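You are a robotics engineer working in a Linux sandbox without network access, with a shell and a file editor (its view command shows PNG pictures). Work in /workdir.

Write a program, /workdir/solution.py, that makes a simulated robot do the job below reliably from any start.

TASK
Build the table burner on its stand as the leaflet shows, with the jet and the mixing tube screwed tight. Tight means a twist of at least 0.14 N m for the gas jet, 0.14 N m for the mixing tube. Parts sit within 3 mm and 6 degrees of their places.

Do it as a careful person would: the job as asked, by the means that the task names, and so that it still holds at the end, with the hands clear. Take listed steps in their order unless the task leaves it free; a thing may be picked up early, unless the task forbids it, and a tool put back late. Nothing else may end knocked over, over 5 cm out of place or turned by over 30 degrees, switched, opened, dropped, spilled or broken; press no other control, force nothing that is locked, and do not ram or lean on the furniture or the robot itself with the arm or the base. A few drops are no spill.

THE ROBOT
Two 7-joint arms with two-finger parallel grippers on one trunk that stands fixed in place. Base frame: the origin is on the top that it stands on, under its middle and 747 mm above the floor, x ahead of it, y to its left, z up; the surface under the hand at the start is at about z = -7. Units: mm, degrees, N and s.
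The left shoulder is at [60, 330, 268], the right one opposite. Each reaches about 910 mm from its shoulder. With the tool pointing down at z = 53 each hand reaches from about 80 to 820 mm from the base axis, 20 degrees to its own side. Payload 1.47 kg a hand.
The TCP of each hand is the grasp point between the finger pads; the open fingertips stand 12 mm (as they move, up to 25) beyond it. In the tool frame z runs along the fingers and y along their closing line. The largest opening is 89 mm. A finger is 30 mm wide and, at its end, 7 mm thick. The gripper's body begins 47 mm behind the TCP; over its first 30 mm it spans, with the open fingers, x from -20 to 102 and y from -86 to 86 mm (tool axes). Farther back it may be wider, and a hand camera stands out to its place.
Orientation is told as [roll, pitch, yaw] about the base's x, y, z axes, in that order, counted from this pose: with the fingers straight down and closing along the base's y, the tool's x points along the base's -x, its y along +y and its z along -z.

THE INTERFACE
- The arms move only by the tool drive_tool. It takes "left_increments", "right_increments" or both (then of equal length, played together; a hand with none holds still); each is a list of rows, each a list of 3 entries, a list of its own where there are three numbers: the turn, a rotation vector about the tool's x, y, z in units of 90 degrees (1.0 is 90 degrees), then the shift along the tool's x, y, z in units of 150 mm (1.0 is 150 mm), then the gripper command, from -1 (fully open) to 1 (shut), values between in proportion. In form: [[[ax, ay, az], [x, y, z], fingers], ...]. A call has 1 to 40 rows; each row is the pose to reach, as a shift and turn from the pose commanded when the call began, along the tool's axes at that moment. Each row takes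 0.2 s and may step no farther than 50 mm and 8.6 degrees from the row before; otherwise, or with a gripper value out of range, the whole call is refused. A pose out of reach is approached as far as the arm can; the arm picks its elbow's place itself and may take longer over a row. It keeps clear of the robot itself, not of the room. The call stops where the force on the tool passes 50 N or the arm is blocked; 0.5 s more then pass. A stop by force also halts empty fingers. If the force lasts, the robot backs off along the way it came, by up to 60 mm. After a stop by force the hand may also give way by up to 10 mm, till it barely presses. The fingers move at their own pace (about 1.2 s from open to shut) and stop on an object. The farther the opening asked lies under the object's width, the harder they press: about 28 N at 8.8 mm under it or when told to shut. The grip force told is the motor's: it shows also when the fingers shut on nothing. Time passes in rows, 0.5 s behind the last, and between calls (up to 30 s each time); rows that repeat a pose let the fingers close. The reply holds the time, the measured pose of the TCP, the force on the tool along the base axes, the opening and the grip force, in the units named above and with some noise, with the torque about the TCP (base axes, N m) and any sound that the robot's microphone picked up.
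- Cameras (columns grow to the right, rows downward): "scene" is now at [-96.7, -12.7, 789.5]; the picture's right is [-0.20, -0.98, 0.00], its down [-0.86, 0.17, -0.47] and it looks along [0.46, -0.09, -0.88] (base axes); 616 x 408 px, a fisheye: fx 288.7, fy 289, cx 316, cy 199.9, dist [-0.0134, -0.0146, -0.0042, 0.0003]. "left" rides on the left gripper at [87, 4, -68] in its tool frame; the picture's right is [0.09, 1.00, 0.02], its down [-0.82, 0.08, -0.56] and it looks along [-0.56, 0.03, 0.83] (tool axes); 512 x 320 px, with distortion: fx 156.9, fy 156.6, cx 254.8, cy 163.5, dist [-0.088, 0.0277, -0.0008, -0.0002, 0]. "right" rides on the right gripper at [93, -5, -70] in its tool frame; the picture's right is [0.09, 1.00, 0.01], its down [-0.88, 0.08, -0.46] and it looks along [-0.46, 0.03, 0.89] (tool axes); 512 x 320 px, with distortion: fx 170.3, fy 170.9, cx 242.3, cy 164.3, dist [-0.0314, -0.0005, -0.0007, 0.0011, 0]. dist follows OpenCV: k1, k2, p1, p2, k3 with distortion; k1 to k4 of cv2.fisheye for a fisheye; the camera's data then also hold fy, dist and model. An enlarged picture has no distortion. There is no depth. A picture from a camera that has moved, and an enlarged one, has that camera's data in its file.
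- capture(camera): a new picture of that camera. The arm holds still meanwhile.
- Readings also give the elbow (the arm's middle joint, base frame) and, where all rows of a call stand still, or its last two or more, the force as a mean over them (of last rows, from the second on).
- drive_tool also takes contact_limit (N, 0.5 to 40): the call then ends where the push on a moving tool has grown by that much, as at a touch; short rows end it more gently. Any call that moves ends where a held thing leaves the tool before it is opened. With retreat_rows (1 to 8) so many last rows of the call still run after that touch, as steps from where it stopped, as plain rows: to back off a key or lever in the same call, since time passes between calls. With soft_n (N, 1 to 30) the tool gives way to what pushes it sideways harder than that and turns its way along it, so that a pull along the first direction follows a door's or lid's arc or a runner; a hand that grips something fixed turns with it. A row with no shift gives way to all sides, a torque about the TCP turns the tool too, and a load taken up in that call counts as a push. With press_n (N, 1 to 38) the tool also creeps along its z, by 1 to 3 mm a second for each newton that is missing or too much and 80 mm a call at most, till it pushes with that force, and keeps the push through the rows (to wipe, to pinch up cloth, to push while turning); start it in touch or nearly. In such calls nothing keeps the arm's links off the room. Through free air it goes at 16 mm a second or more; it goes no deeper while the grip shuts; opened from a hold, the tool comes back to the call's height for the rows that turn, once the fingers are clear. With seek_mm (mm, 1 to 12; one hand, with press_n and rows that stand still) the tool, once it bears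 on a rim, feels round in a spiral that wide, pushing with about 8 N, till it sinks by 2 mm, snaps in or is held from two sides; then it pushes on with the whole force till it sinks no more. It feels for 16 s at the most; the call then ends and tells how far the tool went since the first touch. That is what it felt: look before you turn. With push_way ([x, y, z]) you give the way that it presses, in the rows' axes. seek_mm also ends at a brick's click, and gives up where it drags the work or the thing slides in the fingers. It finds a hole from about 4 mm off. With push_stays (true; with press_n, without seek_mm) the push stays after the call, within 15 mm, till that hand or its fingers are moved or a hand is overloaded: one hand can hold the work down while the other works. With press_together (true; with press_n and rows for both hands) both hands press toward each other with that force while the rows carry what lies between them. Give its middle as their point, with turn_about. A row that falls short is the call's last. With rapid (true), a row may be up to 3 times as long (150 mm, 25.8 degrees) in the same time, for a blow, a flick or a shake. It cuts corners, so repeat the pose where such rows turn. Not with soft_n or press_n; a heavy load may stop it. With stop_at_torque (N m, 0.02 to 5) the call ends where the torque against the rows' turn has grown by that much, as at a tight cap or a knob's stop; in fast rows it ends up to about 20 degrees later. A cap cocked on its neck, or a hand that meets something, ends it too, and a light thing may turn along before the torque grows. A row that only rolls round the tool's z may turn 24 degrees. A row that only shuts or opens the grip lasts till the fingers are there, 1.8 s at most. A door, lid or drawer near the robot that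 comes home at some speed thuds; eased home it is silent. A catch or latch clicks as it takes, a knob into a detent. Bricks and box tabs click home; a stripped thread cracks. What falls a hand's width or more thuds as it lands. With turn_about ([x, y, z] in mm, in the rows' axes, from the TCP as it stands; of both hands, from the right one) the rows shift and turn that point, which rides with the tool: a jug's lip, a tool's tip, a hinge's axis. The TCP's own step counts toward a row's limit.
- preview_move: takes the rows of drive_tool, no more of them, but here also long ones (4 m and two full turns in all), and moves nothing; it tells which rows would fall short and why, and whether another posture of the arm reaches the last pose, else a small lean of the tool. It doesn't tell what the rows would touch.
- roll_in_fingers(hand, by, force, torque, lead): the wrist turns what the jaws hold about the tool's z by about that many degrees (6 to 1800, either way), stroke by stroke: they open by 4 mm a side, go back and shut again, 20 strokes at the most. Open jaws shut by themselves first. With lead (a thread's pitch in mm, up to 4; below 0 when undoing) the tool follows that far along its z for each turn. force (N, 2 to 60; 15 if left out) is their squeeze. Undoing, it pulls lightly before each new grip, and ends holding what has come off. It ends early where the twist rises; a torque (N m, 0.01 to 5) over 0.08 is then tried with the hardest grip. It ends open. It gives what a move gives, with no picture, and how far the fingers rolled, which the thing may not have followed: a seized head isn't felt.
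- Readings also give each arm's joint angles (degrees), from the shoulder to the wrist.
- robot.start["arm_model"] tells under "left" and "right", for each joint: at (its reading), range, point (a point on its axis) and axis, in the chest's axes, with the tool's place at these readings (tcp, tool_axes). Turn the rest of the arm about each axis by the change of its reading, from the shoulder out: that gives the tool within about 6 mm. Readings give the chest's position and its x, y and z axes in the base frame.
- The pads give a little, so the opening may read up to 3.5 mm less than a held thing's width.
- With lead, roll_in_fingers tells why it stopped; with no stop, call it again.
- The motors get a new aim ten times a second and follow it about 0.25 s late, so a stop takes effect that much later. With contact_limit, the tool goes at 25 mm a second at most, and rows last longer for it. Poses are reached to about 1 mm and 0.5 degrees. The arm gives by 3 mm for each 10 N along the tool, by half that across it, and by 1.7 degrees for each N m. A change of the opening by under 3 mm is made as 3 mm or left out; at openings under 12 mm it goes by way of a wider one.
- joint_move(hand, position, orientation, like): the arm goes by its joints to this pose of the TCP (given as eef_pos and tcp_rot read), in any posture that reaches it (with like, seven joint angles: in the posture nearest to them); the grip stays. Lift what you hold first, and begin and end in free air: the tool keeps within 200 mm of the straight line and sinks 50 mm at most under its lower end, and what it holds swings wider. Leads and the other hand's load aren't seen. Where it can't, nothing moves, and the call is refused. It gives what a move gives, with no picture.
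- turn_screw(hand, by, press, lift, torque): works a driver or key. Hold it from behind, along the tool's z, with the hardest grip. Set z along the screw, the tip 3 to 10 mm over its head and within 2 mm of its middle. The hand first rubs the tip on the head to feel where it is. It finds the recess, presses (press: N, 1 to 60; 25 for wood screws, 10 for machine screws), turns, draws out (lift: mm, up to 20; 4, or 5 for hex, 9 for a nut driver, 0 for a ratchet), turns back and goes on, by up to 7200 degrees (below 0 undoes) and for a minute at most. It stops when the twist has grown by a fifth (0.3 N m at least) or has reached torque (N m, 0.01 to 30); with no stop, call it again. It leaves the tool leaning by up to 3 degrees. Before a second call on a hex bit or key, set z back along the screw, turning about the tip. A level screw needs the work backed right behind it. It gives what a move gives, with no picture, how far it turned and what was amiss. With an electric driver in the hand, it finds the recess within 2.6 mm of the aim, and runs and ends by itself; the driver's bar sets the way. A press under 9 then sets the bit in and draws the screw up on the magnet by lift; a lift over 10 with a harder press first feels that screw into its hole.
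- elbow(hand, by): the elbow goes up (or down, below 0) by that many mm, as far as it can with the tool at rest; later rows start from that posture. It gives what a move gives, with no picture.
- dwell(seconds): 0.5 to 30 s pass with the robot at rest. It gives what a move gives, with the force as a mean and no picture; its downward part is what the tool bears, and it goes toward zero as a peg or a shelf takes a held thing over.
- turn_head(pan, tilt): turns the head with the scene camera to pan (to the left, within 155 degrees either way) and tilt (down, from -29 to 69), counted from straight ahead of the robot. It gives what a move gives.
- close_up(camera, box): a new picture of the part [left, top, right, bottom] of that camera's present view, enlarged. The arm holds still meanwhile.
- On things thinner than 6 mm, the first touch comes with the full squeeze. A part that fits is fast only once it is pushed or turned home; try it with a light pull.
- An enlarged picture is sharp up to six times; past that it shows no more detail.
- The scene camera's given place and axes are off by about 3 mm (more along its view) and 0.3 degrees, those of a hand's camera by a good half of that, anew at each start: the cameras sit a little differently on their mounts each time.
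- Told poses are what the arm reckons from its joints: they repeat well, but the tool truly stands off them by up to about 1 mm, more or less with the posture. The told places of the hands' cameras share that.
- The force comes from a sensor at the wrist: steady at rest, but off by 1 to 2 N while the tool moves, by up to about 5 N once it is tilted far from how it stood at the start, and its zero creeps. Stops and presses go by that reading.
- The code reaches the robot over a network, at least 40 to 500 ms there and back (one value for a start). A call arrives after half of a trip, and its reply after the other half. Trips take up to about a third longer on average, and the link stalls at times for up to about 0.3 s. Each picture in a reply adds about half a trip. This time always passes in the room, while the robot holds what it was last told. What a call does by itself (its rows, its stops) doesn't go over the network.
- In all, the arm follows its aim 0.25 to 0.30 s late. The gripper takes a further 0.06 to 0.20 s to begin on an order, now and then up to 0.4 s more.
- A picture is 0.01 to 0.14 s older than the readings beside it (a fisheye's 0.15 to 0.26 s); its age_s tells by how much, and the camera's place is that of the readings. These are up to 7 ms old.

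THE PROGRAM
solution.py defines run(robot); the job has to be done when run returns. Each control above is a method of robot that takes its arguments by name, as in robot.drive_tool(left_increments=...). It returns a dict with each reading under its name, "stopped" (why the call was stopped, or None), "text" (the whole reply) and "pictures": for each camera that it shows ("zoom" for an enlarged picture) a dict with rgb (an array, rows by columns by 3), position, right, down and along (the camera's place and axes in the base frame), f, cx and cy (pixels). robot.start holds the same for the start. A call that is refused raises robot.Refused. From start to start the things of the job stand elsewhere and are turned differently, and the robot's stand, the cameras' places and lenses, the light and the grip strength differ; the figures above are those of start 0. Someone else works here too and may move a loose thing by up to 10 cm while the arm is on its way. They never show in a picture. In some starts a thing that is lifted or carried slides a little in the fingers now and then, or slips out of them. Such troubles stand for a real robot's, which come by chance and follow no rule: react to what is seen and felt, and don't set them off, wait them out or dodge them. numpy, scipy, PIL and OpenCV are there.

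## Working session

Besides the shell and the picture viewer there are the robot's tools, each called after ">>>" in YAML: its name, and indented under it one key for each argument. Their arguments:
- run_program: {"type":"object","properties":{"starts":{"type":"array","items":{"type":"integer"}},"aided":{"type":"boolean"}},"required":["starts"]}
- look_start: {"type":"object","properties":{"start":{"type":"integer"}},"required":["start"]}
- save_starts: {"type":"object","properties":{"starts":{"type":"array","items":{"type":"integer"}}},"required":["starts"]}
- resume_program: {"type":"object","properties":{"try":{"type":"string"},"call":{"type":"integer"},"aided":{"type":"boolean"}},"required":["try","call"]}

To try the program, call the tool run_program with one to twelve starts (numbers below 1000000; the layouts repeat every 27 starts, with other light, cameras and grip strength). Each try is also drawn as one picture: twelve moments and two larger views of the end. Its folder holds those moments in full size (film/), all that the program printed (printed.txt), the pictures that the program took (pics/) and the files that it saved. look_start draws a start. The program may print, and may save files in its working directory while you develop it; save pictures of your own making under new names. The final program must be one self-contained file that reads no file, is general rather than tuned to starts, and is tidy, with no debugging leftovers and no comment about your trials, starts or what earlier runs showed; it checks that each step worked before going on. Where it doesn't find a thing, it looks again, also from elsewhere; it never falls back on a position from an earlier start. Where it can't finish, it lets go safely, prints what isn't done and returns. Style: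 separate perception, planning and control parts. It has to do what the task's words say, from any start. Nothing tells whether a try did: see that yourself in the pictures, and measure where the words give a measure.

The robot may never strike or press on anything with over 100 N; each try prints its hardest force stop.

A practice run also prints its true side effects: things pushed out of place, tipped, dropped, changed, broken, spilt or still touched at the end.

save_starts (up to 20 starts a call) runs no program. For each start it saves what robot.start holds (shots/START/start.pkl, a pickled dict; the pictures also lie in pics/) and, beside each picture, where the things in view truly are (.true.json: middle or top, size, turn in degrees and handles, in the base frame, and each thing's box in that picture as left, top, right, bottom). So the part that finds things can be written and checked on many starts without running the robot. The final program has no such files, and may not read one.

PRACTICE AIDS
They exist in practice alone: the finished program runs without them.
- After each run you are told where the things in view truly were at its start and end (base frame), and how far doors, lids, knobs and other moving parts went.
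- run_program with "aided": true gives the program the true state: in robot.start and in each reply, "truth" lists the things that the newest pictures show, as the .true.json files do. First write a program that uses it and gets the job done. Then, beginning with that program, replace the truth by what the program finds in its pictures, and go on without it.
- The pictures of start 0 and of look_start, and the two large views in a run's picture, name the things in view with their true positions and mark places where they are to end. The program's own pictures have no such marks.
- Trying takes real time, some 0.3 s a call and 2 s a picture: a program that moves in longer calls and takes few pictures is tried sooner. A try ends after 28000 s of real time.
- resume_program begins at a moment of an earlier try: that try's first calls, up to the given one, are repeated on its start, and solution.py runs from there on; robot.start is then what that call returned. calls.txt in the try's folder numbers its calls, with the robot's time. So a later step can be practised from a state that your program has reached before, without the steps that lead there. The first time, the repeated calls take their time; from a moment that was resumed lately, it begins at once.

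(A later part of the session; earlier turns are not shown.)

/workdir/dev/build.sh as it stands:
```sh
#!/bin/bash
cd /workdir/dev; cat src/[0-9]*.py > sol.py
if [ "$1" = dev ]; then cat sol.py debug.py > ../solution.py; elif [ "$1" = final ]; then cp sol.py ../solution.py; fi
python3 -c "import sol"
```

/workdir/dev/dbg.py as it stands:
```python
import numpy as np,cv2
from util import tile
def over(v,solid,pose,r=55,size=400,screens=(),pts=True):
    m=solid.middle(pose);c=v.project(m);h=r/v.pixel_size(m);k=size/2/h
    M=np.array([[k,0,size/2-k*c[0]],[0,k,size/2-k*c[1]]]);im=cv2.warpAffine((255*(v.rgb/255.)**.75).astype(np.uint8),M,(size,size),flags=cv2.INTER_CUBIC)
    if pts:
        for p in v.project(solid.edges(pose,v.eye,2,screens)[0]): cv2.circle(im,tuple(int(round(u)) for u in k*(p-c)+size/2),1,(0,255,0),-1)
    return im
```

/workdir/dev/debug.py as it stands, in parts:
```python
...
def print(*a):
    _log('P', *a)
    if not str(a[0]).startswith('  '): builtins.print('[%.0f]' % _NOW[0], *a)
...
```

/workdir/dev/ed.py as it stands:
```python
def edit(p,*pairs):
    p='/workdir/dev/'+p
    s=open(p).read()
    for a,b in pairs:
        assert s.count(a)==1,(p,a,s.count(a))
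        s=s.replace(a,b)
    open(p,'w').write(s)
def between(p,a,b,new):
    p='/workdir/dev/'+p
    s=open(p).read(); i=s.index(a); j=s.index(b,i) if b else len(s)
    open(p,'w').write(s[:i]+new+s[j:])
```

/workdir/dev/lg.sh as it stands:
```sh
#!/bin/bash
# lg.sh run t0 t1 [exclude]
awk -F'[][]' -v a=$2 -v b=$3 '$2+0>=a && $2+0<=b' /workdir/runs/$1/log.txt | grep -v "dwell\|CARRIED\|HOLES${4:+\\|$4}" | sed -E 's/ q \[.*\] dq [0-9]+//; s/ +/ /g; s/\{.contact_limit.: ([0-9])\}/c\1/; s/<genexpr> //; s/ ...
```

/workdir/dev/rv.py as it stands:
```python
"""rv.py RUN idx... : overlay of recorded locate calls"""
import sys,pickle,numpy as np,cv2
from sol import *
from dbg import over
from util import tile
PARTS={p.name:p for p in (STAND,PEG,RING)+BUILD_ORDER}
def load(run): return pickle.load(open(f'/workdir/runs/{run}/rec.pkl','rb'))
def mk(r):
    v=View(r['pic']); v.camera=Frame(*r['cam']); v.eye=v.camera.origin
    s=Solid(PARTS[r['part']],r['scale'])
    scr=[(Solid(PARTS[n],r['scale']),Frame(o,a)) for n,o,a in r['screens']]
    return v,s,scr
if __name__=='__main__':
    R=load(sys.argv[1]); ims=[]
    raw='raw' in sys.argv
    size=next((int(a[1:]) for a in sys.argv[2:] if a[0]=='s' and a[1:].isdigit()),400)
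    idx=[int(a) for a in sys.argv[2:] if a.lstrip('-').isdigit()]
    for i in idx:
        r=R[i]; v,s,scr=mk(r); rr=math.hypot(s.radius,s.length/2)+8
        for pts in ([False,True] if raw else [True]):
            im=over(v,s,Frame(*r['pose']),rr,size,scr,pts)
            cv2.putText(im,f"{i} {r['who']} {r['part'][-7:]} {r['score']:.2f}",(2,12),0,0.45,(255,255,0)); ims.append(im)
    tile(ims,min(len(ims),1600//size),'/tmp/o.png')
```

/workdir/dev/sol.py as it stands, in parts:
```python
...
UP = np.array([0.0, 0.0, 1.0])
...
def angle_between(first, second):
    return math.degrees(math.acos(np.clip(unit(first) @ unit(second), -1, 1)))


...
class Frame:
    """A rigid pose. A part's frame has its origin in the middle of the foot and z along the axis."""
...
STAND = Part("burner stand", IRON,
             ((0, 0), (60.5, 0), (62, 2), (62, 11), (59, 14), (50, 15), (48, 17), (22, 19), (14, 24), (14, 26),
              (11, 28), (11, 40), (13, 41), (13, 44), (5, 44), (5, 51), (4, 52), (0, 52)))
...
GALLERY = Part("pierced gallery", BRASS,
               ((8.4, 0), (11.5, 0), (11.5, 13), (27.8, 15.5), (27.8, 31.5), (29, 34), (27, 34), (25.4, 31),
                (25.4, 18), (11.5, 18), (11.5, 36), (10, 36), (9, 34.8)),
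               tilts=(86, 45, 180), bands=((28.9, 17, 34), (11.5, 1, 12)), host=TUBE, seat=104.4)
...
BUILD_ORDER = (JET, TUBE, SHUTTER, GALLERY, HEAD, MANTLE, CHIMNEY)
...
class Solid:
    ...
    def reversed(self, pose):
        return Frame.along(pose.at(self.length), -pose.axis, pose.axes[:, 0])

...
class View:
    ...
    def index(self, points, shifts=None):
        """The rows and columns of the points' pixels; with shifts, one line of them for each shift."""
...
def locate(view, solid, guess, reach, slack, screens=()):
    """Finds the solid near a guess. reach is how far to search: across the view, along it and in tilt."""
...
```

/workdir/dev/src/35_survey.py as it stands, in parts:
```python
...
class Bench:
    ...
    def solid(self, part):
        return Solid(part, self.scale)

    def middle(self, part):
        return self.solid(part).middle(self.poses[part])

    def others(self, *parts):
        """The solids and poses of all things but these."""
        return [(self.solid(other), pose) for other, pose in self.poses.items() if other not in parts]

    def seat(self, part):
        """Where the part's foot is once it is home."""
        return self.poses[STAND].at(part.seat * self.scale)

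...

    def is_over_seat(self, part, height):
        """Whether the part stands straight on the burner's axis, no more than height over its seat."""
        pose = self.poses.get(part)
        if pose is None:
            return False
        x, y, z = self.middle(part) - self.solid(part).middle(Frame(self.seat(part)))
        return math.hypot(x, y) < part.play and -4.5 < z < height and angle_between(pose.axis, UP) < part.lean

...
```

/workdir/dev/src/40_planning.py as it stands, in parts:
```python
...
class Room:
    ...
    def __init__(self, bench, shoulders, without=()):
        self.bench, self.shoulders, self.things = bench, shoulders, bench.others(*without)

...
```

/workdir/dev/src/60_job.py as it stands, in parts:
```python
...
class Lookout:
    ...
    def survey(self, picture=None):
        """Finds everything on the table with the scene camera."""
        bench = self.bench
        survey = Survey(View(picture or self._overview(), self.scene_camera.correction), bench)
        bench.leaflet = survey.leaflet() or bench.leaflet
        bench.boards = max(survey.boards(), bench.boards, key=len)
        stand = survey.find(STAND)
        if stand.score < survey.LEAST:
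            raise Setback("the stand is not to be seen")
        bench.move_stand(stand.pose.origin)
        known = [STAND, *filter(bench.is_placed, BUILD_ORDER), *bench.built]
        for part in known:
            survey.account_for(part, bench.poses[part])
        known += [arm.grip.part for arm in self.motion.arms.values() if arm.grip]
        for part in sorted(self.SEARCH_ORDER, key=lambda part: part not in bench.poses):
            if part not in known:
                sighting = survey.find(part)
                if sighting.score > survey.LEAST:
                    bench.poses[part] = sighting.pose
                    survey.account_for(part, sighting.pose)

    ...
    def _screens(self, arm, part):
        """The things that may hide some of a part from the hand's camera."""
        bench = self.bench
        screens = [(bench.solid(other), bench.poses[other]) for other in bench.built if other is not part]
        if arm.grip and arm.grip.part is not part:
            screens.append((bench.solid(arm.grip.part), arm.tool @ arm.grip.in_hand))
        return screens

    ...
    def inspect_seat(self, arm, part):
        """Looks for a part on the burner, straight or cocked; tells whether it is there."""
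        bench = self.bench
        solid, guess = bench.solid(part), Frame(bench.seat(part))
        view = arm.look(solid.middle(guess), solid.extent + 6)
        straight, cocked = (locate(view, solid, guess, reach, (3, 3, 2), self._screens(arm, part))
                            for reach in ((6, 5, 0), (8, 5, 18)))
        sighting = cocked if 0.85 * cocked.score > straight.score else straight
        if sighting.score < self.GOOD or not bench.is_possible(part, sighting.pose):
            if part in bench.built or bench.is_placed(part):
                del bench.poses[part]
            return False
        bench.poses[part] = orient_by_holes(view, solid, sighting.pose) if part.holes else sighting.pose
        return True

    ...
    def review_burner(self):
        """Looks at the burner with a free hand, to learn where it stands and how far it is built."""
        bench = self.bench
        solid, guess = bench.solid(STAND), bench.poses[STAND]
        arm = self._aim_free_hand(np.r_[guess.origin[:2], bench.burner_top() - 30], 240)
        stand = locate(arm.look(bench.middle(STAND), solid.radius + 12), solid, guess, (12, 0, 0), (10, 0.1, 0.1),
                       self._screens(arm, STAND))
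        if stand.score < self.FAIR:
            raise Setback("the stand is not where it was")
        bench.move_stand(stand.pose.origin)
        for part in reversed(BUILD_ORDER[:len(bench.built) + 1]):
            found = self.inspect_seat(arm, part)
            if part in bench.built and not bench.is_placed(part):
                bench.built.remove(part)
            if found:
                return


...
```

```bash
cd /workdir && dev/lg.sh 027_start166 966 1184 "joint" | head -90
```

```text
[ 968] . drive r [276.2, -80.2, 282.2] [-4.7, 1.5, -109.9] F [-0.9, -0.6, -1.0] w 59.7 0.1 
[ 968] LOC154 glass chimney score 0.60 foot [267.98 -73.91 120.3 ] d [ 5.71 -2.35 0.56] az -28 tilt 1.5
[ 968] LOC155 glass chimney score 0.67 foot [263.13 -74.02 119.26] d [ 3.34 -2.99 -0.6 ] az -18 tilt 4.2
[ 968] P Setback: the glass chimney does not sit right.
[ 975] FIND glass chimney [398.22 -22.82 21.59] az -91 tilt 86.3 0.32 2.0s
[ 984] LOC156 review_burner burner stand score 0.84 foot [263.78 -72.29 0.02] d [ 0.25 -0.06 -0.47] az 47 tilt 0.0
[ 984] LOC157 glass chimney score 0.73 foot [266.04 -76.92 117.59] d [ 4.32 -5.22 -2.17] az -16 tilt 2.3
[ 984] LOC158 glass chimney score 0.71 foot [266.17 -77.16 117.38] d [ 4.35 -5.43 -2.37] az -16 tilt 2.2
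[ 989] FIND glass chimney [347.68 -96.41 0.48] az -139 tilt 0.3 0.39 2.1s
[ 997] LOC159 inspect glass chimney score 0.15 foot [ 336.68 -115.63 4.57] d [-10.29 -17.88 4.07] az 67 tilt 1.3
[ 997] ANY 0.28 [ 368.26 -150.63 92.34] az 101 tilt 134.6
[1016] LOC160 inspect glass chimney score 0.21 foot [ 404.23 -143.8 46.44] d [ 6.58 -17. 3.91] az 90 tilt 109.3
[1016] ANY 0.30 [ 324.45 -106.39 24.15] az 5 tilt 78.6
[1034] LOC161 inspect glass chimney score 0.18 foot [ 20.02 342.94 46.48] d [ 4.66 -0.69 4.23] az -30 tilt 109.4
[1034] ANY 0.30 [ 54.2 268.64 25.71] az 63 tilt 93.8
[1048] LOC162 inspect glass chimney score 0.37 foot [251.06 -20.14 10.73] d [11.48 -2.71 -2.93] az -89 tilt 78.8
[1048] ANY 0.38 [215.16 -87.01 86. ] az 45 tilt 135.6
[1059] LOC163 inspect glass chimney score 0.25 foot [ 31.22 -287.71 -12.09] d [ 8. -8.47 -19.54] az -1 tilt 71.5
[1059] ANY 0.30 [ 57.17 -306.61 99.24] az 0 tilt 157.8
[1076] LOC164 inspect glass chimney score 0.67 foot [384.35 151.91 23.82] d [ 0.46 -1.89 2.98] az -160 tilt 89.2
[1076] ANY 0.68 [283.69 115.2 25.27] az 20 tilt 90.8
[1076] GRASPS glass chimney 9 8.3s right cost 5.1 w 47.9 slant 70 lean 19 camup 0.3 fit False [81.58 0. 48.26]
[1092] LOC165 inspect glass chimney score 0.64 foot [384.76 151.65 21.81] d [0.3 0.23 0. ] az -160 tilt 87.1
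[1092] ANY 0.55 [384.64 152.42 27.11] az -160 tilt 93.5
[1096] . drive r [284.9, 116.6, 90.4] [-0.1, 16.9, -160.4] F [-0.6, -0.5, -0.9] w 59.7 0.1 
[1096] LOC166 inspect glass chimney score 0.59 foot [385.09 151.96 21.62] d [ 0.37 0.23 -0.1 ] az -160 tilt 87.0
[1096] ANY 0.54 [384.89 152. 23.57] az -160 tilt 90.3
[1101] . drive r c4 [298.5, 121.4, 44.2] [0.1, 16.9, -160.6] F [-0.9, -0.2, -1.0] w 59.7 0.0 
[1103] . drive r [298.4, 121.5, 44.3] [0.1, 16.9, -160.6] F [-1.0, -0.1, -0.8] w 47.1 17.8 
[1105] . drive r [298.2, 121.2, 94.3] [0.0, 16.8, -160.6] F [-0.7, -0.1, -2.2] w 47.1 17.0 
[1109] . drive r [296.2, 53.5, 116.7] [14.7, -20.5, 178.3] F [-1.3, -0.6, -1.7] w 47.1 17.6 
[1113] . drive r [198.0, 74.4, 137.8] [0.6, -70.3, 179.3] F [-1.6, -1.0, -2.1] w 47.1 18.2 
[1114] LOC167 held_pose glass chimney score 0.49 foot [178.75 74.03 44.99] d [-1.75 0.23 -0.06] az 128 tilt 0.5
[1114] LOC168 held_pose glass chimney score 0.45 foot [178.75 74.03 45.18] d [-1.76 0.22 0.13] az 128 tilt 0.5
[1114] LOC169 held_pose glass chimney score 0.44 foot [185.19 74.88 46.21] d [-5.77 0.25 10.08] az -178 tilt 11.6
[1114] LOC170 held_pose glass chimney score 0.44 foot [175.52 78.3 36.71] d [-3.48 0.24 11.51] az -73 tilt 4.4
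[1114] LOC171 held_pose glass chimney score 0.43 foot [181.53 76.4 24.1 ] d [-5.84 2.35 8.58] az 179 tilt 7.7
[1114] INHAND [80.9 0. 49.58] [-54.02 -0.16 -19.11]
[1120] . drive r c4 [199.9, 74.7, 98.3] [-0.9, -70.7, -179.2] F [-1.7, -0.7, -1.9] w 47.1 17.9 
[1122] . drive r c3 [199.7, 74.8, 94.2] [-0.9, -70.8, -179.2] F [-1.6, -1.0, -0.4] w 47.1 17.8 stopped in row 8 (right hand): TOUCH; the commanded pose now lies on the ro
[1124] . drive r [199.7, 74.8, 94.2] [-0.9, -70.8, -179.2] F [-1.7, -0.7, -1.0] w 60.0 0.0 
[1126] . drive r [247.1, 74.9, 110.8] [-0.9, -70.8, -179.2] F [-1.8, -0.9, -1.2] w 60.0 0.0 
[1126] GRASPS glass chimney 68 0.3s right cost 2.4 w 47.9 slant 0 lean 0 camup -0.0 fit True [ 0. 0. 91.12]
[1132] LOC172 inspect glass chimney score 0.69 foot [182.82 75.01 0.58] d [ 3.14 0.28 -0.92] az 81 tilt 0.5
[1132] ANY 0.68 [182.63 74.89 -1.03] az -165 tilt 0.3
[1132] GRASPS glass chimney 68 0.3s right cost 1.7 w 47.9 slant 0 lean 0 camup 0.0 fit True [ 0. 0. 91.12]
[1135] . drive r [183.0, 75.1, 185.4] [0.2, 0.2, -140.0] F [-1.1, -0.8, -1.1] w 60.0 0.0 
[1135] LOC173 inspect glass chimney score 0.69 foot [182.88 74.72 0.71] d [ 0.01 -0.25 0.13] az 87 tilt 0.5
[1135] ANY 0.69 [182.86 74.68 0.58] az 88 tilt 0.5
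[1139] . drive r [183.1, 75.1, 145.9] [-0.1, -0.3, -140.0] F [-0.9, -0.7, -0.9] w 60.0 0.1 
[1139] LOC174 inspect glass chimney score 0.79 foot [182.95 74.91 0.72] d [0.22 0.1 0.02] az 65 tilt 0.4
[1139] ANY 0.79 [182.94 74.91 0.72] az 65 tilt 0.4
[1144] . drive r c4 [183.5, 75.8, 91.2] [0.2, 0.2, -140.0] F [-1.0, -0.8, -0.9] w 60.0 0.0 
[1146] . drive r [183.5, 75.9, 91.5] [0.1, 0.2, -140.0] F [-1.0, -0.6, -0.8] w 48.0 18.4 
[1148] . drive r [183.1, 75.3, 141.7] [0.2, 0.2, -140.0] F [-1.0, -0.6, -1.9] w 48.0 18.6 
[1151] . drive r [182.9, 75.3, 211.9] [0.2, 0.2, -140.0] F [-0.8, -0.6, -2.2] w 48.0 18.3 
[1156] . drive r [264.2, -72.4, 331.8] [0.1, -0.1, -170.0] F [-0.8, -0.7, -2.0] w 48.0 18.6 
[1157] LOC175 held_pose glass chimney score 0.71 foot [262.59 -72.34 240.36] d [-0.2 0.25 -0.97] az 15 tilt 0.7
[1157] LOC176 held_pose glass chimney score 0.71 foot [262.59 -72.34 240.36] d [-0.2 0.25 -0.97] az 15 tilt 0.7
[1157] LOC177 held_pose glass chimney score 0.58 foot [261.13 -74.16 239.56] d [-1.99 -0.85 8.22] az 72 tilt 1.0
[1157] LOC178 held_pose glass chimney score 0.42 foot [259.92 -71.93 228.43] d [-7.66 0.03 6.94] az -174 tilt 4.5
[1157] LOC179 held_pose glass chimney score 0.36 foot [253.57 -74.04 213.84] d [-10.06 -1.55 2.52] az 161 tilt 0.2
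[1157] INHAND [-1.45 -0.3 91.44] [ 0.59 0.04 -57.3 ]
[1157] LOC180 inspect_mouth pierced gallery score 0.88 foot [263.69 -72.43 102.03] d [ 0.53 0.49 -0.18] az 46 tilt 2.9
[1164] . drive r [266.1, -70.9, 240.6] [-0.1, 0.8, -170.0] F [-1.0, -0.7, -1.7] w 48.0 18.9 
[1164] LOC181 held_pose glass chimney score 0.63 foot [266.06 -70.26 149.94] d [0.16 0.18 0.8 ] az -137 tilt 0.3
[1164] LOC182 held_pose glass chimney score 0.63 foot [266.06 -70.26 149.94] d [0.16 0.18 0.8 ] az -137 tilt 0.3
[1164] LOC183 held_pose glass chimney score 0.63 foot [266. -70.21 149.75] d [ 0.05 0.19 10.6 ] az -138 tilt 0.4
[1164] LOC184 held_pose glass chimney score 0.48 foot [271.17 -69.58 131.25] d [-6.71 -0.76 0.67] az -172 tilt 13.3
[1164] LOC185 held_pose glass chimney score 0.46 foot [270.85 -69.52 130.68] d [-6.25 -0.82 10.27] az -170 tilt 12.5
[1164] INHAND [-1.19 -0.48 90.65] [ 0.53 0.07 -57.3 ]
[1164] LOC186 inspect_mouth pierced gallery score 0.71 foot [264.02 -72.02 102.53] d [0.88 0.84 0.32] az 42 tilt 2.8
[1168] . drive r [266.0, -71.6, 231.4] [-0.1, 0.8, -170.0] F [-1.1, -0.6, -1.9] w 48.0 18.9 
[1174] . drive r c3 [265.4, -71.2, 210.2] [0.3, 0.2, -170.0] F [-1.0, -0.8, -0.8] w 48.0 18.0 stopped in row 25 (right hand): TOUCH; the commanded pose now lies on the ro
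[1174] LOC187 held_pose glass chimney score 0.69 foot [266.05 -71.45 119.85] d [1.31 0.25 0.3 ] az 84 tilt 0.7
[1174] LOC188 held_pose glass chimney score 0.69 foot [266.05 -71.45 119.85] d [1.31 0.25 0.3 ] az 84 tilt 0.7
[1174] LOC189 held_pose glass chimney score 0.59 foot [266.07 -71.44 119.38] d [0.49 0.06 9.83] az 152 tilt 0.9
[1174] LOC190 held_pose glass chimney score 0.46 foot [267.8 -71.91 105.62] d [-5.67 -1.44 5.37] az -176 tilt 9.3
[1174] LOC191 held_pose glass chimney score 0.38 foot [263.11 -71.81 91.91] d [ 0.62 -0.13 2.31] az 15 tilt 2.6
[1178] . drive r [265.4, -71.1, 210.2] [0.3, 0.2, -170.0] F [-0.9, -0.8, -0.9] w 59.7 0.0 
[1181] . drive r [264.8, -70.6, 281.1] [0.3, 0.2, -170.0] F [-1.0, -0.7, -1.1] w 59.7 0.1 
[1181] LOC192 glass chimney score 0.72 foot [266.6 -71.6 120.45] d [2.62 0.94 0.73] az 131 tilt 0.3
[1181] LOC193 glass chimney score 0.72 foot [266.6 -71.6 120.45] d [2.62 0.94 0.73] az 131 tilt 0.3
[1184] P The burner is built.
```

```bash
cd /workdir && export OMP_NUM_THREADS=1 OPENBLAS_NUM_THREADS=1; for s in 159 165 167 168 169; do echo == $s; dev/lg.sh 027_start$s 740 3000 "joint\|drive\|ANY\|inspect \|held_pose\|INHAND\|FIND\|review_b" | grep -A30 TEST | head -24; done; cd dev; python3 rv.py 027_start164 159 190 192 raw s260; python3 - <<'E'
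import cv2,glob,numpy as np
a=cv2.imread('/tmp/o.png'); b=cv2.imread(sorted(glob.glob('/workdir/runs/027_start170/film/*.png'))[-1])
b=cv2.resize(b[180:340,160:480],None,fx=3,fy=3,interpolation=cv2.INTER_CUBIC); b=np.pad(b,((0,0),(0,a.shape[1]-b.shape[1]),(0,0)))
cv2.imwrite('/tmp/o.png',np.vstack([a,b]))
E
```

```text
== 159
[ 871] P TEST tilt az -168 tilt 4.2
[ 871] LOC154 inspect_mouth pierced gallery score 0.77 foot [323.61 27.55 100.85] d [ 0.54 -0.18 0.34] az 178 tilt 0.4
[ 885] LOC155 glass chimney score 0.52 foot [321.49 28.84 118. ] d [-0.43 0.7 -0.35] az -21 tilt 1.2
[ 885] LOC156 glass chimney score 0.52 foot [321.49 28.84 118. ] d [-0.43 0.7 -0.35] az -21 tilt 1.2
[ 885] P Setback: the glass chimney does not sit right.
[ 901] LOC158 glass chimney score 0.70 foot [324.18 27.07 118.15] d [ 1.26 -0.75 -0.2 ] az -41 tilt 0.3
[ 901] LOC159 glass chimney score 0.70 foot [324.18 27.07 118.15] d [ 1.26 -0.75 -0.2 ] az -41 tilt 0.3
[ 904] P The burner is built.
== 165
[ 764] P TEST tilt az -100 tilt 3.1
[ 764] LOC148 inspect_mouth pierced gallery score 0.76 foot [ 372.84 -128.41 104.14] d [ 0.59 -0.42 0.17] az -176 tilt 0.5
[ 777] LOC149 glass chimney score 0.68 foot [ 375.7 -131.85 123.51] d [ 2.64 -2.99 1.38] az 138 tilt 1.3
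[ 777] LOC150 glass chimney score 0.63 foot [ 369.56 -129.38 121.3 ] d [-1.32 -1.5 -0.83] az -5 tilt 1.3
[ 777] P Setback: the glass chimney does not sit right.
[ 789] LOC152 glass chimney score 0.69 foot [ 376.65 -132.1 124.25] d [ 2.62 -3.32 2.11] az 144 tilt 1.5
[ 789] LOC153 glass chimney score 0.69 foot [ 376.65 -132.1 124.25] d [ 2.62 -3.32 2.11] az 144 tilt 1.5
[ 799] GRASPS glass chimney 72 0.4s right cost 2.2 w 49.6 slant 0 lean 0 camup 0.0 fit True [ 0. 0. 93.27]
[ 806] GRASPS glass chimney 72 0.4s right cost 2.2 w 49.6 slant 0 lean 0 camup 0.0 fit True [ 0. 0. 93.27]
[ 821] LOC163 inspect_mouth pierced gallery score 0.85 foot [ 372.74 -128.78 104.43] d [-0.23 -0.84 0.47] az 162 tilt 0.5
[ 827] LOC169 inspect_mouth pierced gallery score 0.73 foot [ 372.34 -128.97 104.19] d [-0.64 -0.94 0.22] az 141 tilt 0.6
[ 841] LOC175 glass chimney score 0.71 foot [ 372.89 -128.53 122.24] d [-0.3 -1.1 0.12] az -127 tilt 0.6
[ 841] LOC176 glass chimney score 0.71 foot [ 372.89 -128.53 122.24] d [-0.3 -1.1 0.12] az -127 tilt 0.6
[ 844] P The burner is built.
== 167
[ 748] P TEST tilt az 68 tilt 4.4
[ 748] LOC147 inspect_mouth pierced gallery score 0.67 foot [305.88 -37.58 108.24] d [ 0.31 0.48 -0.33] az -179 tilt 0.3
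[ 760] LOC148 glass chimney score 0.59 foot [307.98 -32.78 127.77] d [3.48 6.7 0.39] az 55 tilt 1.7
[ 760] LOC149 glass chimney score 0.61 foot [300.26 -39.52 125.05] d [-1.21 2.55 -2.58] az 45 tilt 5.7
[ 760] P Setback: the glass chimney does not sit right.
[ 774] LOC151 glass chimney score 0.54 foot [309.63 -33.83 127.2 ] d [ 3.44 5.48 -0.16] az 104 tilt 1.5
[ 774] LOC152 glass chimney score 0.56 foot [306.56 -41.65 126.45] d [ 1.66 2.15 -1.21] az 81 tilt 6.0
[1003] P Setback: the glass chimney is nowhere to be seen.
[1021] LOC168 glass chimney score 0.50 foot [305.03 -32.15 128.4 ] d [0.96 6.58 1.03] az 37 tilt 1.7
[1021] LOC169 glass chimney score 0.68 foot [310.57 -40.14 124.63] d [ 5.35 2.15 -2.9 ] az 88 tilt 4.6
[1249] P Setback: the glass chimney is nowhere to be seen.
[1266] LOC187 glass chimney score 0.52 foot [303.97 -31.57 129.01] d [0.34 6.97 1.64] az 36 tilt 1.8
[1266] LOC188 glass chimney score 0.69 foot [310.44 -39.88 124.49] d [ 5.46 2.12 -3.03] az 88 tilt 4.5
[1451] P Setback: the glass chimney is nowhere to be seen.
[1467] LOC202 glass chimney score 0.52 foot [303.95 -32.13 128.87] d [0.51 6.92 1.48] az 36 tilt 2.0
[1467] LOC203 glass chimney score 0.69 foot [310.43 -40.23 124.7 ] d [ 5.5 2.23 -2.83] az 88 tilt 4.6
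[1665] P Setback: the glass chimney is nowhere to be seen.
[1681] LOC216 glass chimney score 0.53 foot [307.26 -34.68 126.85] d [ 2.87 5.21 -0.54] az 73 tilt 2.2
[1681] LOC217 glass chimney score 0.70 foot [310.35 -40.18 124.62] d [ 5.41 2.18 -2.91] az 89 tilt 4.6
[1897] GRASPS glass chimney 0 0.5s None
[1897] P Setback: neither arm can get at the glass chimney.
[1915] LOC234 glass chimney score 0.70 foot [305.29 -38.26 126.7 ] d [ 0.2 -0.25 -0.65] az 91 tilt 0.1
[1915] LOC235 glass chimney score 0.70 foot [305.29 -38.26 126.7 ] d [ 0.2 -0.25 -0.65] az 91 tilt 0.1
[1918] P The burner is built.
== 168
[ 760] P TEST tilt az -179 tilt 3.9
[ 760] LOC154 inspect_mouth pierced gallery score 0.72 foot [335.94 -37.26 105.15] d [ 0.9 -0.3 0.16] az 172 tilt 0.5
[ 771] LOC155 glass chimney score 0.68 foot [336.18 -37.44 122.53] d [ 0.13 -0.36 -0.67] az 173 tilt 1.2
[ 771] LOC156 glass chimney score 0.68 foot [336.18 -37.44 122.53] d [ 0.13 -0.36 -0.67] az 173 tilt 1.2
[ 774] P The burner is built.
== 169
[ 884] P TEST tilt az -103 tilt 3.5
[ 884] LOC174 inspect_mouth pierced gallery score 0.72 foot [269.81 41.62 97.09] d [-0.64 -0. -0.4 ] az 58 tilt 0.6
[ 897] LOC175 glass chimney score 0.66 foot [269.1 40.57 112.96] d [-1.02 -2.6 -3.04] az -73 tilt 1.5
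[ 897] LOC176 glass chimney score 0.77 foot [271.03 45.13 114.24] d [-0.57 -1.35 -1.95] az -103 tilt 4.9
[ 899] P The burner is built.
```

View /tmp/o.png

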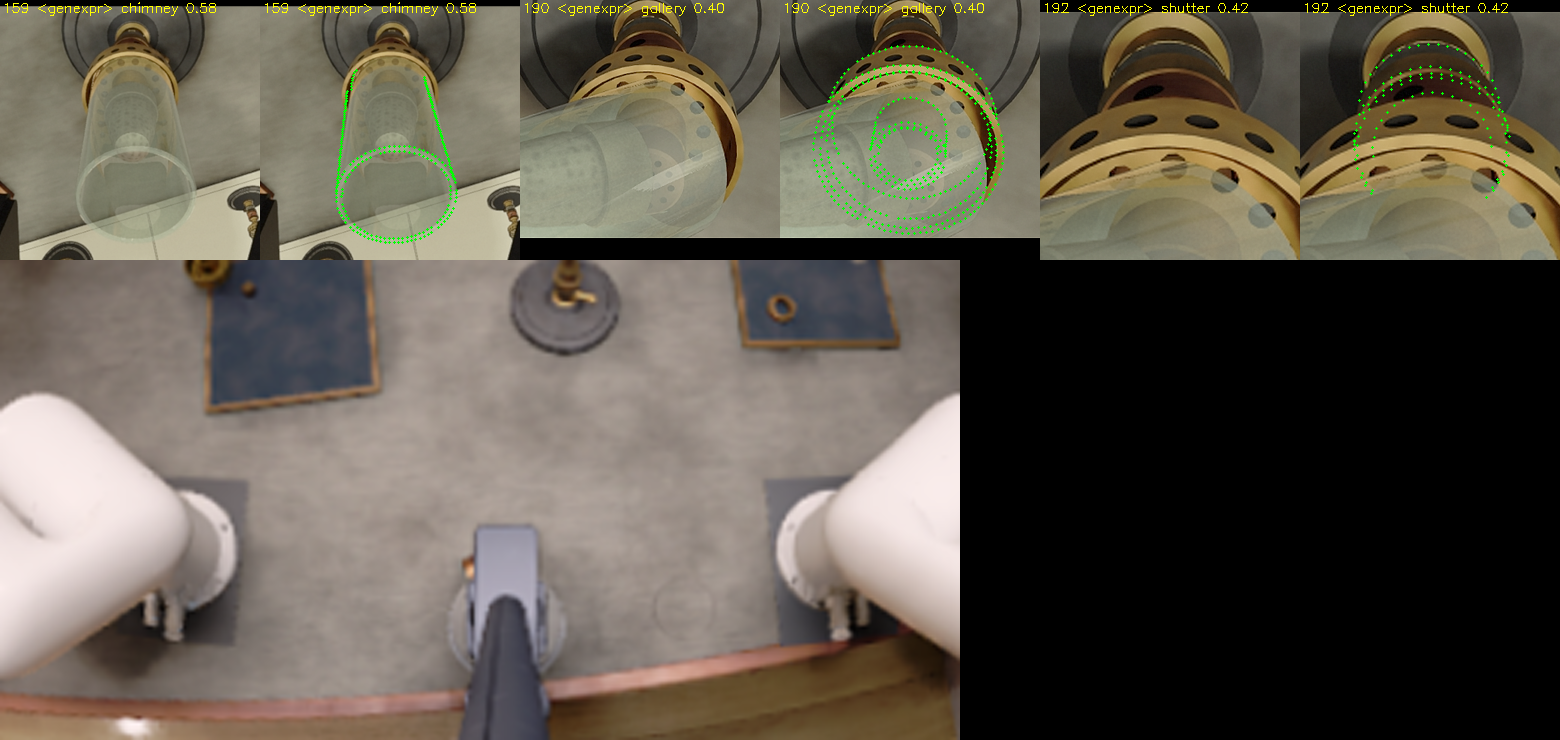

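```bash
cd /workdir/dev && export OMP_NUM_THREADS=1 OPENBLAS_NUM_THREADS=1; ./lg.sh 027_start168 520 700 "ANY\|held_pose\|FIND" | head -60; cat > /tmp/s8.py <<'E'
from rv import *
import glob
for f in sorted(glob.glob('/workdir/runs/02[567]_start*/rec.pkl')):
    R=pickle.load(open(f,'rb'))
    for i,r in enumerate(R[:-1]):
        c=R[i+1]
        if tuple(r['reach'])!=(6,5,0) or tuple(c['reach'])!=(8,5,18) or c['score']<0.52: continue
        a,b=(angle_between(x['pose'][1][:,2],UP) for x in (r,c))
        if abs(a-b)>1.5 and c['score']>r['score']: print(f.split('/')[3],i,r['part'][-7:],f"{r['score']:.2f} {a:.1f} | {c['score']:.2f} {b:.1f} ratio {r['score']/c['score']:.2f}")
E
PYTHONPATH=.:$PYTHONPATH python3 /tmp/s8.py
```

```text
[ 520] INHAND [-1.31 -0.2 31.4 ] [ 0.01 -0.15 -57.3 ]
[ 520] LOC102 inspect_mouth clay burner head score 0.80 foot [335.85 -36.54 132.33] d [1.41 0.54 0.03] az -13 tilt 0.3
[ 522] . drive l [334.9, -37.1, 201.7] [-0.6, 0.0, 49.8] F [-0.1, -0.1, -0.1] w 29.3 15.6 
[ 522] INHAND [-1.46 -0.19 31.25] [ -0.26 -0.02 -57.3 ]
[ 522] LOC106 inspect_mouth clay burner head score 0.79 foot [335.82 -36.76 133.26] d [1.31 0.27 0.97] az -101 tilt 0.3
[ 524] . drive l [335.1, -38.2, 192.5] [0.1, -0.1, 49.8] F [0.0, -0.1, -0.2] w 29.3 15.7 
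[ 528] . drive l c3 [335.0, -37.9, 179.8] [0.1, -0.1, 49.8] F [0.0, -0.2, 0.3] w 29.3 15.7 stopped in row 16 (left hand): TOUCH; the commanded pose now lies on the row's 
[ 530] . drive l [335.0, -38.0, 179.7] [0.1, -0.1, 49.8] F [-0.1, -0.3, -0.2] w 42.0 0.2 
[ 533] . drive l [334.4, -38.3, 269.9] [0.2, -0.4, 49.8] F [0.1, -0.2, -0.6] w 42.0 0.1 
[ 533] LOC110 tall mantle score 0.80 foot [335. -37.51 149.89] d [ 0.45 -0.56 1.31] az -109 tilt 0.3
[ 533] LOC111 tall mantle score 0.80 foot [334.98 -37.55 150.06] d [ 0.4 -0.63 1.48] az -116 tilt 0.4
[ 536] . joint l [324.4, 485.8, 321.5] [2.1, 0.4, 100.3] F [0.0, -0.1, -0.1] w 42.0 0.0
[ 536] GRASPS glass chimney 9 8.7s left cost 5.3 w 49.8 slant 35 lean 56 camup 0.8 fit False [46.06 0. 82.77]
[ 549] . joint l [560.2, 144.4, 440.1] [-44.7, 10.9, 149.2] F [-0.4, -0.1, 0.1] w 42.0 0.1
[ 551] . joint l [415.4, -329.8, 89.0] [0.2, 55.7, 177.6] F [0.1, -0.3, -0.2] w 42.0 0.2
[ 552] LOC112 inspect glass chimney score 0.49 foot [ 481. -332.59 24.37] d [-0.79 -0.06 0.18] az -3 tilt 90.2
[ 556] . drive l [447.8, -330.8, 68.3] [0.1, 55.7, 177.1] F [0.1, 0.0, -0.4] w 61.9 0.1 
[ 556] LOC113 inspect glass chimney score 0.47 foot [ 481.58 -332.83 24.63] d [ 0.58 -0.28 -0.1 ] az -3 tilt 90.6
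[ 560] . drive l c4 [498.3, -334.3, 32.7] [-0.5, 54.7, 176.5] F [-0.1, -0.4, -0.2] w 61.9 0.0 
[ 563] . drive l [498.4, -334.4, 33.2] [-0.5, 54.7, 176.0] F [0.0, -0.9, 0.1] w 49.7 16.5 
[ 564] . drive l [498.3, -334.0, 82.6] [-0.4, 54.7, 176.6] F [0.0, -0.1, -1.1] w 49.7 16.6 
[ 564] P Setback: neither arm can put the glass chimney down.
[ 570] . drive l [498.3, -334.6, 132.6] [-0.4, 54.7, 176.6] F [0.0, -0.2, -1.0] w 49.7 16.0 
[ 574] . drive l [418.1, -333.1, 242.7] [-0.4, 55.1, 176.5] F [-0.2, -0.1, -1.2] w 49.7 15.5 
[ 580] . drive l [545.6, -85.1, 449.2] [10.3, 55.5, -144.4] F [-0.1, -0.1, -1.1] w 49.7 16.1 
[ 586] . drive l [538.2, 192.7, 539.8] [12.9, 43.7, -116.5] F [-0.4, -0.3, -1.1] w 49.7 16.0 
[ 592] . drive l [400.3, 465.9, 398.8] [2.9, 13.8, -93.6] F [0.1, -0.3, -0.9] w 49.2 15.8 
[ 594] . drive l [323.7, 487.2, 321.5] [-2.2, -0.7, -87.8] F [-0.2, -0.2, -0.9] w 49.2 15.7 
[ 604] . drive l [426.2, 444.7, 138.5] [-0.3, -35.1, 140.6] F [-0.5, -0.2, -0.6] w 49.2 16.4 
[ 604] SWING-LOADED [110. -48. -99. -3. -26. 20. 23.] dist 1
[ 604] REFUSED joint_move it found no way there; nothing moved
[ 610] . drive l [511.6, 338.1, 138.7] [0.0, -35.1, -100.3] F [-0.2, -0.1, -1.5] w 49.2 16.2 
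[ 610] SWING-LOADED [ 61. -22. -55. 10. -13. -15. 10.] dist 215
[ 612] . joint l [510.9, 394.1, 346.3] [14.0, -19.9, -104.8] F [-0.3, -0.2, -1.4] w 49.2 16.2
[ 612] SWING-LOADED [ 54. -26. -53. -8. -18. 7. 14.] dist 215
[ 614] . joint l [512.2, 337.9, 138.7] [0.1, -35.0, -100.0] F [-0.3, -0.3, -1.5] w 49.2 16.3
[ 615] INHAND [46.93 -0.34 82.97] [-32.29 -0.1 -47.34]
[ 619] . drive l c4 [511.3, 337.7, 99.3] [-0.1, -34.5, -99.9] F [0.0, 0.1, -1.3] w 49.2 15.8 
[ 621] . drive l c3 [511.7, 338.0, 94.4] [-0.1, -34.6, -99.9] F [-0.2, -0.1, 0.0] w 49.2 16.4 stopped in row 10 (left hand): TOUCH; the commanded pose now lies on the row
[ 623] . drive l [511.7, 337.9, 94.5] [-0.2, -34.1, -99.8] F [-0.1, -0.2, -0.2] w 61.9 0.0 
[ 625] . drive l [518.5, 376.6, 152.3] [-0.2, -34.1, -99.8] F [-0.3, -0.2, -0.7] w 61.9 0.1 
[ 627] . joint l [323.9, 487.0, 321.6] [-0.7, -2.1, -137.3] F [-0.2, -0.2, -0.6] w 61.9 0.1
[ 629] . joint r [323.9, -8.4, 311.0] [-0.2, -0.1, -59.9] F [-0.4, 0.2, -0.4] w 33.6 0.1
[ 630] LOC119 review_burner burner stand score 0.87 foot [334.62 -37.22 -0.07] d [ 0.14 -0.15 0.51] az -45 tilt 0.0
[ 630] LOC120 glass chimney score 0.27 foot [330.86 -31.86 128.85] d [-2.72 4.41 5.64] az -42 tilt 1.5
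[ 630] LOC121 glass chimney score 0.30 foot [330.62 -32.22 127.74] d [1.56 5.75 4.26] az 8 tilt 5.8
[ 630] LOC122 tall mantle score 0.78 foot [334.28 -36.92 150.31] d [-0.44 0.57 1.74] az 111 tilt 0.6
[ 630] LOC123 tall mantle score 0.78 foot [334.28 -36.92 150.31] d [-0.44 0.57 1.74] az 111 tilt 0.6
[ 633] . joint r [324.3, -486.4, 321.6] [-1.9, 0.5, -107.3] F [-0.7, 0.6, -0.6] w 33.6 0.1
[ 636] . joint l [514.6, 391.6, 247.4] [-0.1, -0.1, -90.0] F [-0.5, -0.2, -0.3] w 61.9 0.0
[ 637] LOC124 inspect glass chimney score 0.63 foot [509.98 330.67 -0.32] d [0.06 0.69 0.22] az 163 tilt 0.1
[ 637] GRASPS glass chimney 31 0.2s left cost 1.9 w 49.8 slant 0 lean 0 camup 0.0 fit True [ 0. 0. 93.44]
[ 640] . joint l [509.9, 329.9, 188.2] [-0.1, -0.1, -100.0] F [-0.3, -0.3, 0.0] w 61.9 0.0
[ 641] LOC125 inspect glass chimney score 0.68 foot [510.14 330.36 -1.22] d [ 0.06 -0.7 -0.9 ] az -122 tilt 0.4
[ 644] . drive l [509.5, 330.8, 147.7] [-0.1, 0.3, -99.9] F [-0.1, -0.3, -0.1] w 61.9 0.0 
[ 644] LOC126 inspect glass chimney score 0.74 foot [510.1 330.65 -0.75] d [0.01 0.28 0.48] az -115 tilt 0.4
[ 648] . drive l c4 [510.3, 330.0, 92.5] [-0.1, -0.2, -100.4] F [-0.3, -0.2, -0.2] w 61.9 0.0 
[ 650] . drive l [510.4, 330.0, 92.6] [-0.1, -0.2, -100.4] F [-0.2, -0.1, -0.2] w 49.7 15.8 
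[ 652] . drive l [509.9, 330.1, 142.6] [-0.1, -0.2, -100.4] F [-0.2, -0.4, -0.9] w 49.7 15.2 
[ 654] . drive l [512.2, 239.3, 182.3] [0.0, -0.1, -112.9] F [-0.6, -0.1, -0.1] w 39.6 0.1 stopped in row 8 (left hand): the held thing left the tool
025_start137 50 shutter 0.62 4.9 | 0.68 19.0 ratio 0.92
025_start137 58 shutter 0.59 1.4 | 0.67 18.5 ratio 0.88
026_start158 51 shutter 0.59 7.5 | 0.69 19.0 ratio 0.85
026_start159 119 chimney 0.60 1.3 | 0.65 6.0 ratio 0.93
026_start162 13 gas jet 0.54 4.4 | 0.60 8.5 ratio 0.91
027_start164 13 gas jet 0.53 1.2 | 0.62 4.4 ratio 0.86
027_start164 155 chimney 0.63 1.7 | 0.69 4.4 ratio 0.91
027_start164 158 chimney 0.54 2.1 | 0.58 4.3 ratio 0.94
027_start166 154 chimney 0.60 1.5 | 0.67 4.2 ratio 0.90
027_start167 13 gas jet 0.54 0.6 | 0.61 6.6 ratio 0.89
027_start167 148 chimney 0.59 1.7 | 0.61 5.7 ratio 0.97
027_start167 151 chimney 0.54 1.5 | 0.56 6.0 ratio 0.96
027_start167 168 chimney 0.50 1.7 | 0.68 4.6 ratio 0.74
027_start167 187 chimney 0.52 1.8 | 0.69 4.5 ratio 0.75
027_start167 202 chimney 0.52 2.0 | 0.69 4.6 ratio 0.75
027_start167 216 chimney 0.53 2.2 | 0.70 4.6 ratio 0.76
027_start169 120 er head 0.74 0.6 | 0.83 4.7 ratio 0.88
027_start169 175 chimney 0.66 1.5 | 0.77 4.9 ratio 0.86
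027_start170 81 shutter 0.64 1.9 | 0.65 15.5 ratio 0.99
027_start170 87 shutter 0.56 2.0 | 0.62 16.6 ratio 0.90
027_start170 102 shutter 0.57 1.8 | 0.63 17.7 ratio 0.91
027_start170 115 shutter 0.57 1.7 | 0.59 17.4 ratio 0.97
027_start170 130 shutter 0.66 1.2 | 0.68 3.5 ratio 0.98
027_start170 142 shutter 0.58 1.9 | 0.62 12.0 ratio 0.94
```

```bash
cd /workdir/dev && export OMP_NUM_THREADS=1 OPENBLAS_NUM_THREADS=1 && cat > /tmp/e3.py <<'E'
from ed import *
edit('src/60_job.py',('''        sighting = cocked if 0.85 * cocked.score > straight.score else straight
''',''),('''        straight, cocked = (locate(view, solid, guess, reach, (3, 3, 2), self._screens(arm, part))
                            for reach in ((6, 5, 0), (8, 5, 18)))
''','''        sightings = [locate(view, solid, guess, reach, (3, 3, 2), self._screens(arm, part))
                     for reach in ((6, 5, 0), (8, 5, 18))]
        sighting = max(sightings, key=lambda found: found.score - 0.008 * angle_between(found.pose.axis, UP))
'''),('''        known = [STAND, *filter(bench.is_placed, BUILD_ORDER), *bench.built]
''','''        known = list(filter(bench.is_on_burner, bench.poses))
'''),('''            if found:
                return
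''','''            if found or part.host.threaded and part.host in bench.built:
                return
'''))
edit('src/35_survey.py',('''    def is_over_seat(self''','''    def is_on_burner(self, part):
        return math.hypot(*(self.middle(part) - self.middle(STAND))[:2]) < 30

    def is_over_seat(self'''),('''    def seat(self, part):''','''    def obstacles(self, *parts):
        """All things but these, and the next part's seat, where that part may already be."""
        unsure = [part for part in BUILD_ORDER[len(self.built):][:1] if part not in parts]
        return self.others(*parts) + [(self.solid(part), Frame(self.seat(part))) for part in unsure]

    def seat(self, part):'''))
edit('src/40_planning.py',('bench, shoulders, bench.others(*without)','bench, shoulders, bench.obstacles(*without)'))
E
PYTHONPATH=.:$PYTHONPATH python3 /tmp/e3.py; grep -n "def review_burner" -A22 src/60_job.py
```

```text
220:    def review_burner(self):
221-        """Looks at the burner with a free hand, to learn where it stands and how far it is built."""
222-        bench = self.bench
223-        solid, guess = bench.solid(STAND), bench.poses[STAND]
224-        arm = self._aim_free_hand(np.r_[guess.origin[:2], bench.burner_top() - 30], 240)
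225-        stand = locate(arm.look(bench.middle(STAND), solid.radius + 12), solid, guess, (12, 0, 0), (10, 0.1, 0.1),
226-                       self._screens(arm, STAND))
227-        if stand.score < self.FAIR:
228-            raise Setback("the stand is not where it was")
229-        bench.move_stand(stand.pose.origin)
230-        for part in reversed(BUILD_ORDER[:len(bench.built) + 1]):
231-            found = self.inspect_seat(arm, part)
232-            if part in bench.built and not bench.is_placed(part):
233-                bench.built.remove(part)
234-            if found or part.host.threaded and part.host in bench.built:
235-                return
236-
237-
238-class Job:
239-    """Builds the parts in, one after the other, and starts a step anew after a setback."""
240-    SQUEEZE = 7.0           # how far under a part's width the jaws are asked to go
241-    TORQUE = 0.2            # N m
242-    PATIENCE = 8            # setbacks allowed for each step
```

```bash
cd /workdir/dev && export OMP_NUM_THREADS=1 OPENBLAS_NUM_THREADS=1 && cat > /tmp/e4.py <<'E'
from ed import *
edit('src/60_job.py',('''        for part in reversed(BUILD_ORDER[:len(bench.built) + 1]):
''','''        captive = min(len(bench.built), BUILD_ORDER.index(GALLERY))     # nothing under the gallery can fall off
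        for part in reversed(BUILD_ORDER[captive:len(bench.built) + 1]):
'''),('if found or part.host.threaded and part.host in bench.built:','if found:'))
E
PYTHONPATH=.:$PYTHONPATH python3 /tmp/e4.py; ./build.sh dev; awk 'length>120' src/*.py; (timeout 550 python3 t5.py 0 > /tmp/p0.txt 2>&1 & timeout 550 python3 t5.py 1 > /tmp/p1.txt 2>&1; wait); cat /tmp/p0.txt /tmp/p1.txt | grep -c .; grep -h "NONE\|X\|SWEEP\|Error" /tmp/p0.txt /tmp/p1.txt
```

```text
47
0 ng tube r cost 9.2 fit 0 w 17 slant 43 tilt 55 camup 0.8 route X sd 2.7 0 t 5.9
```

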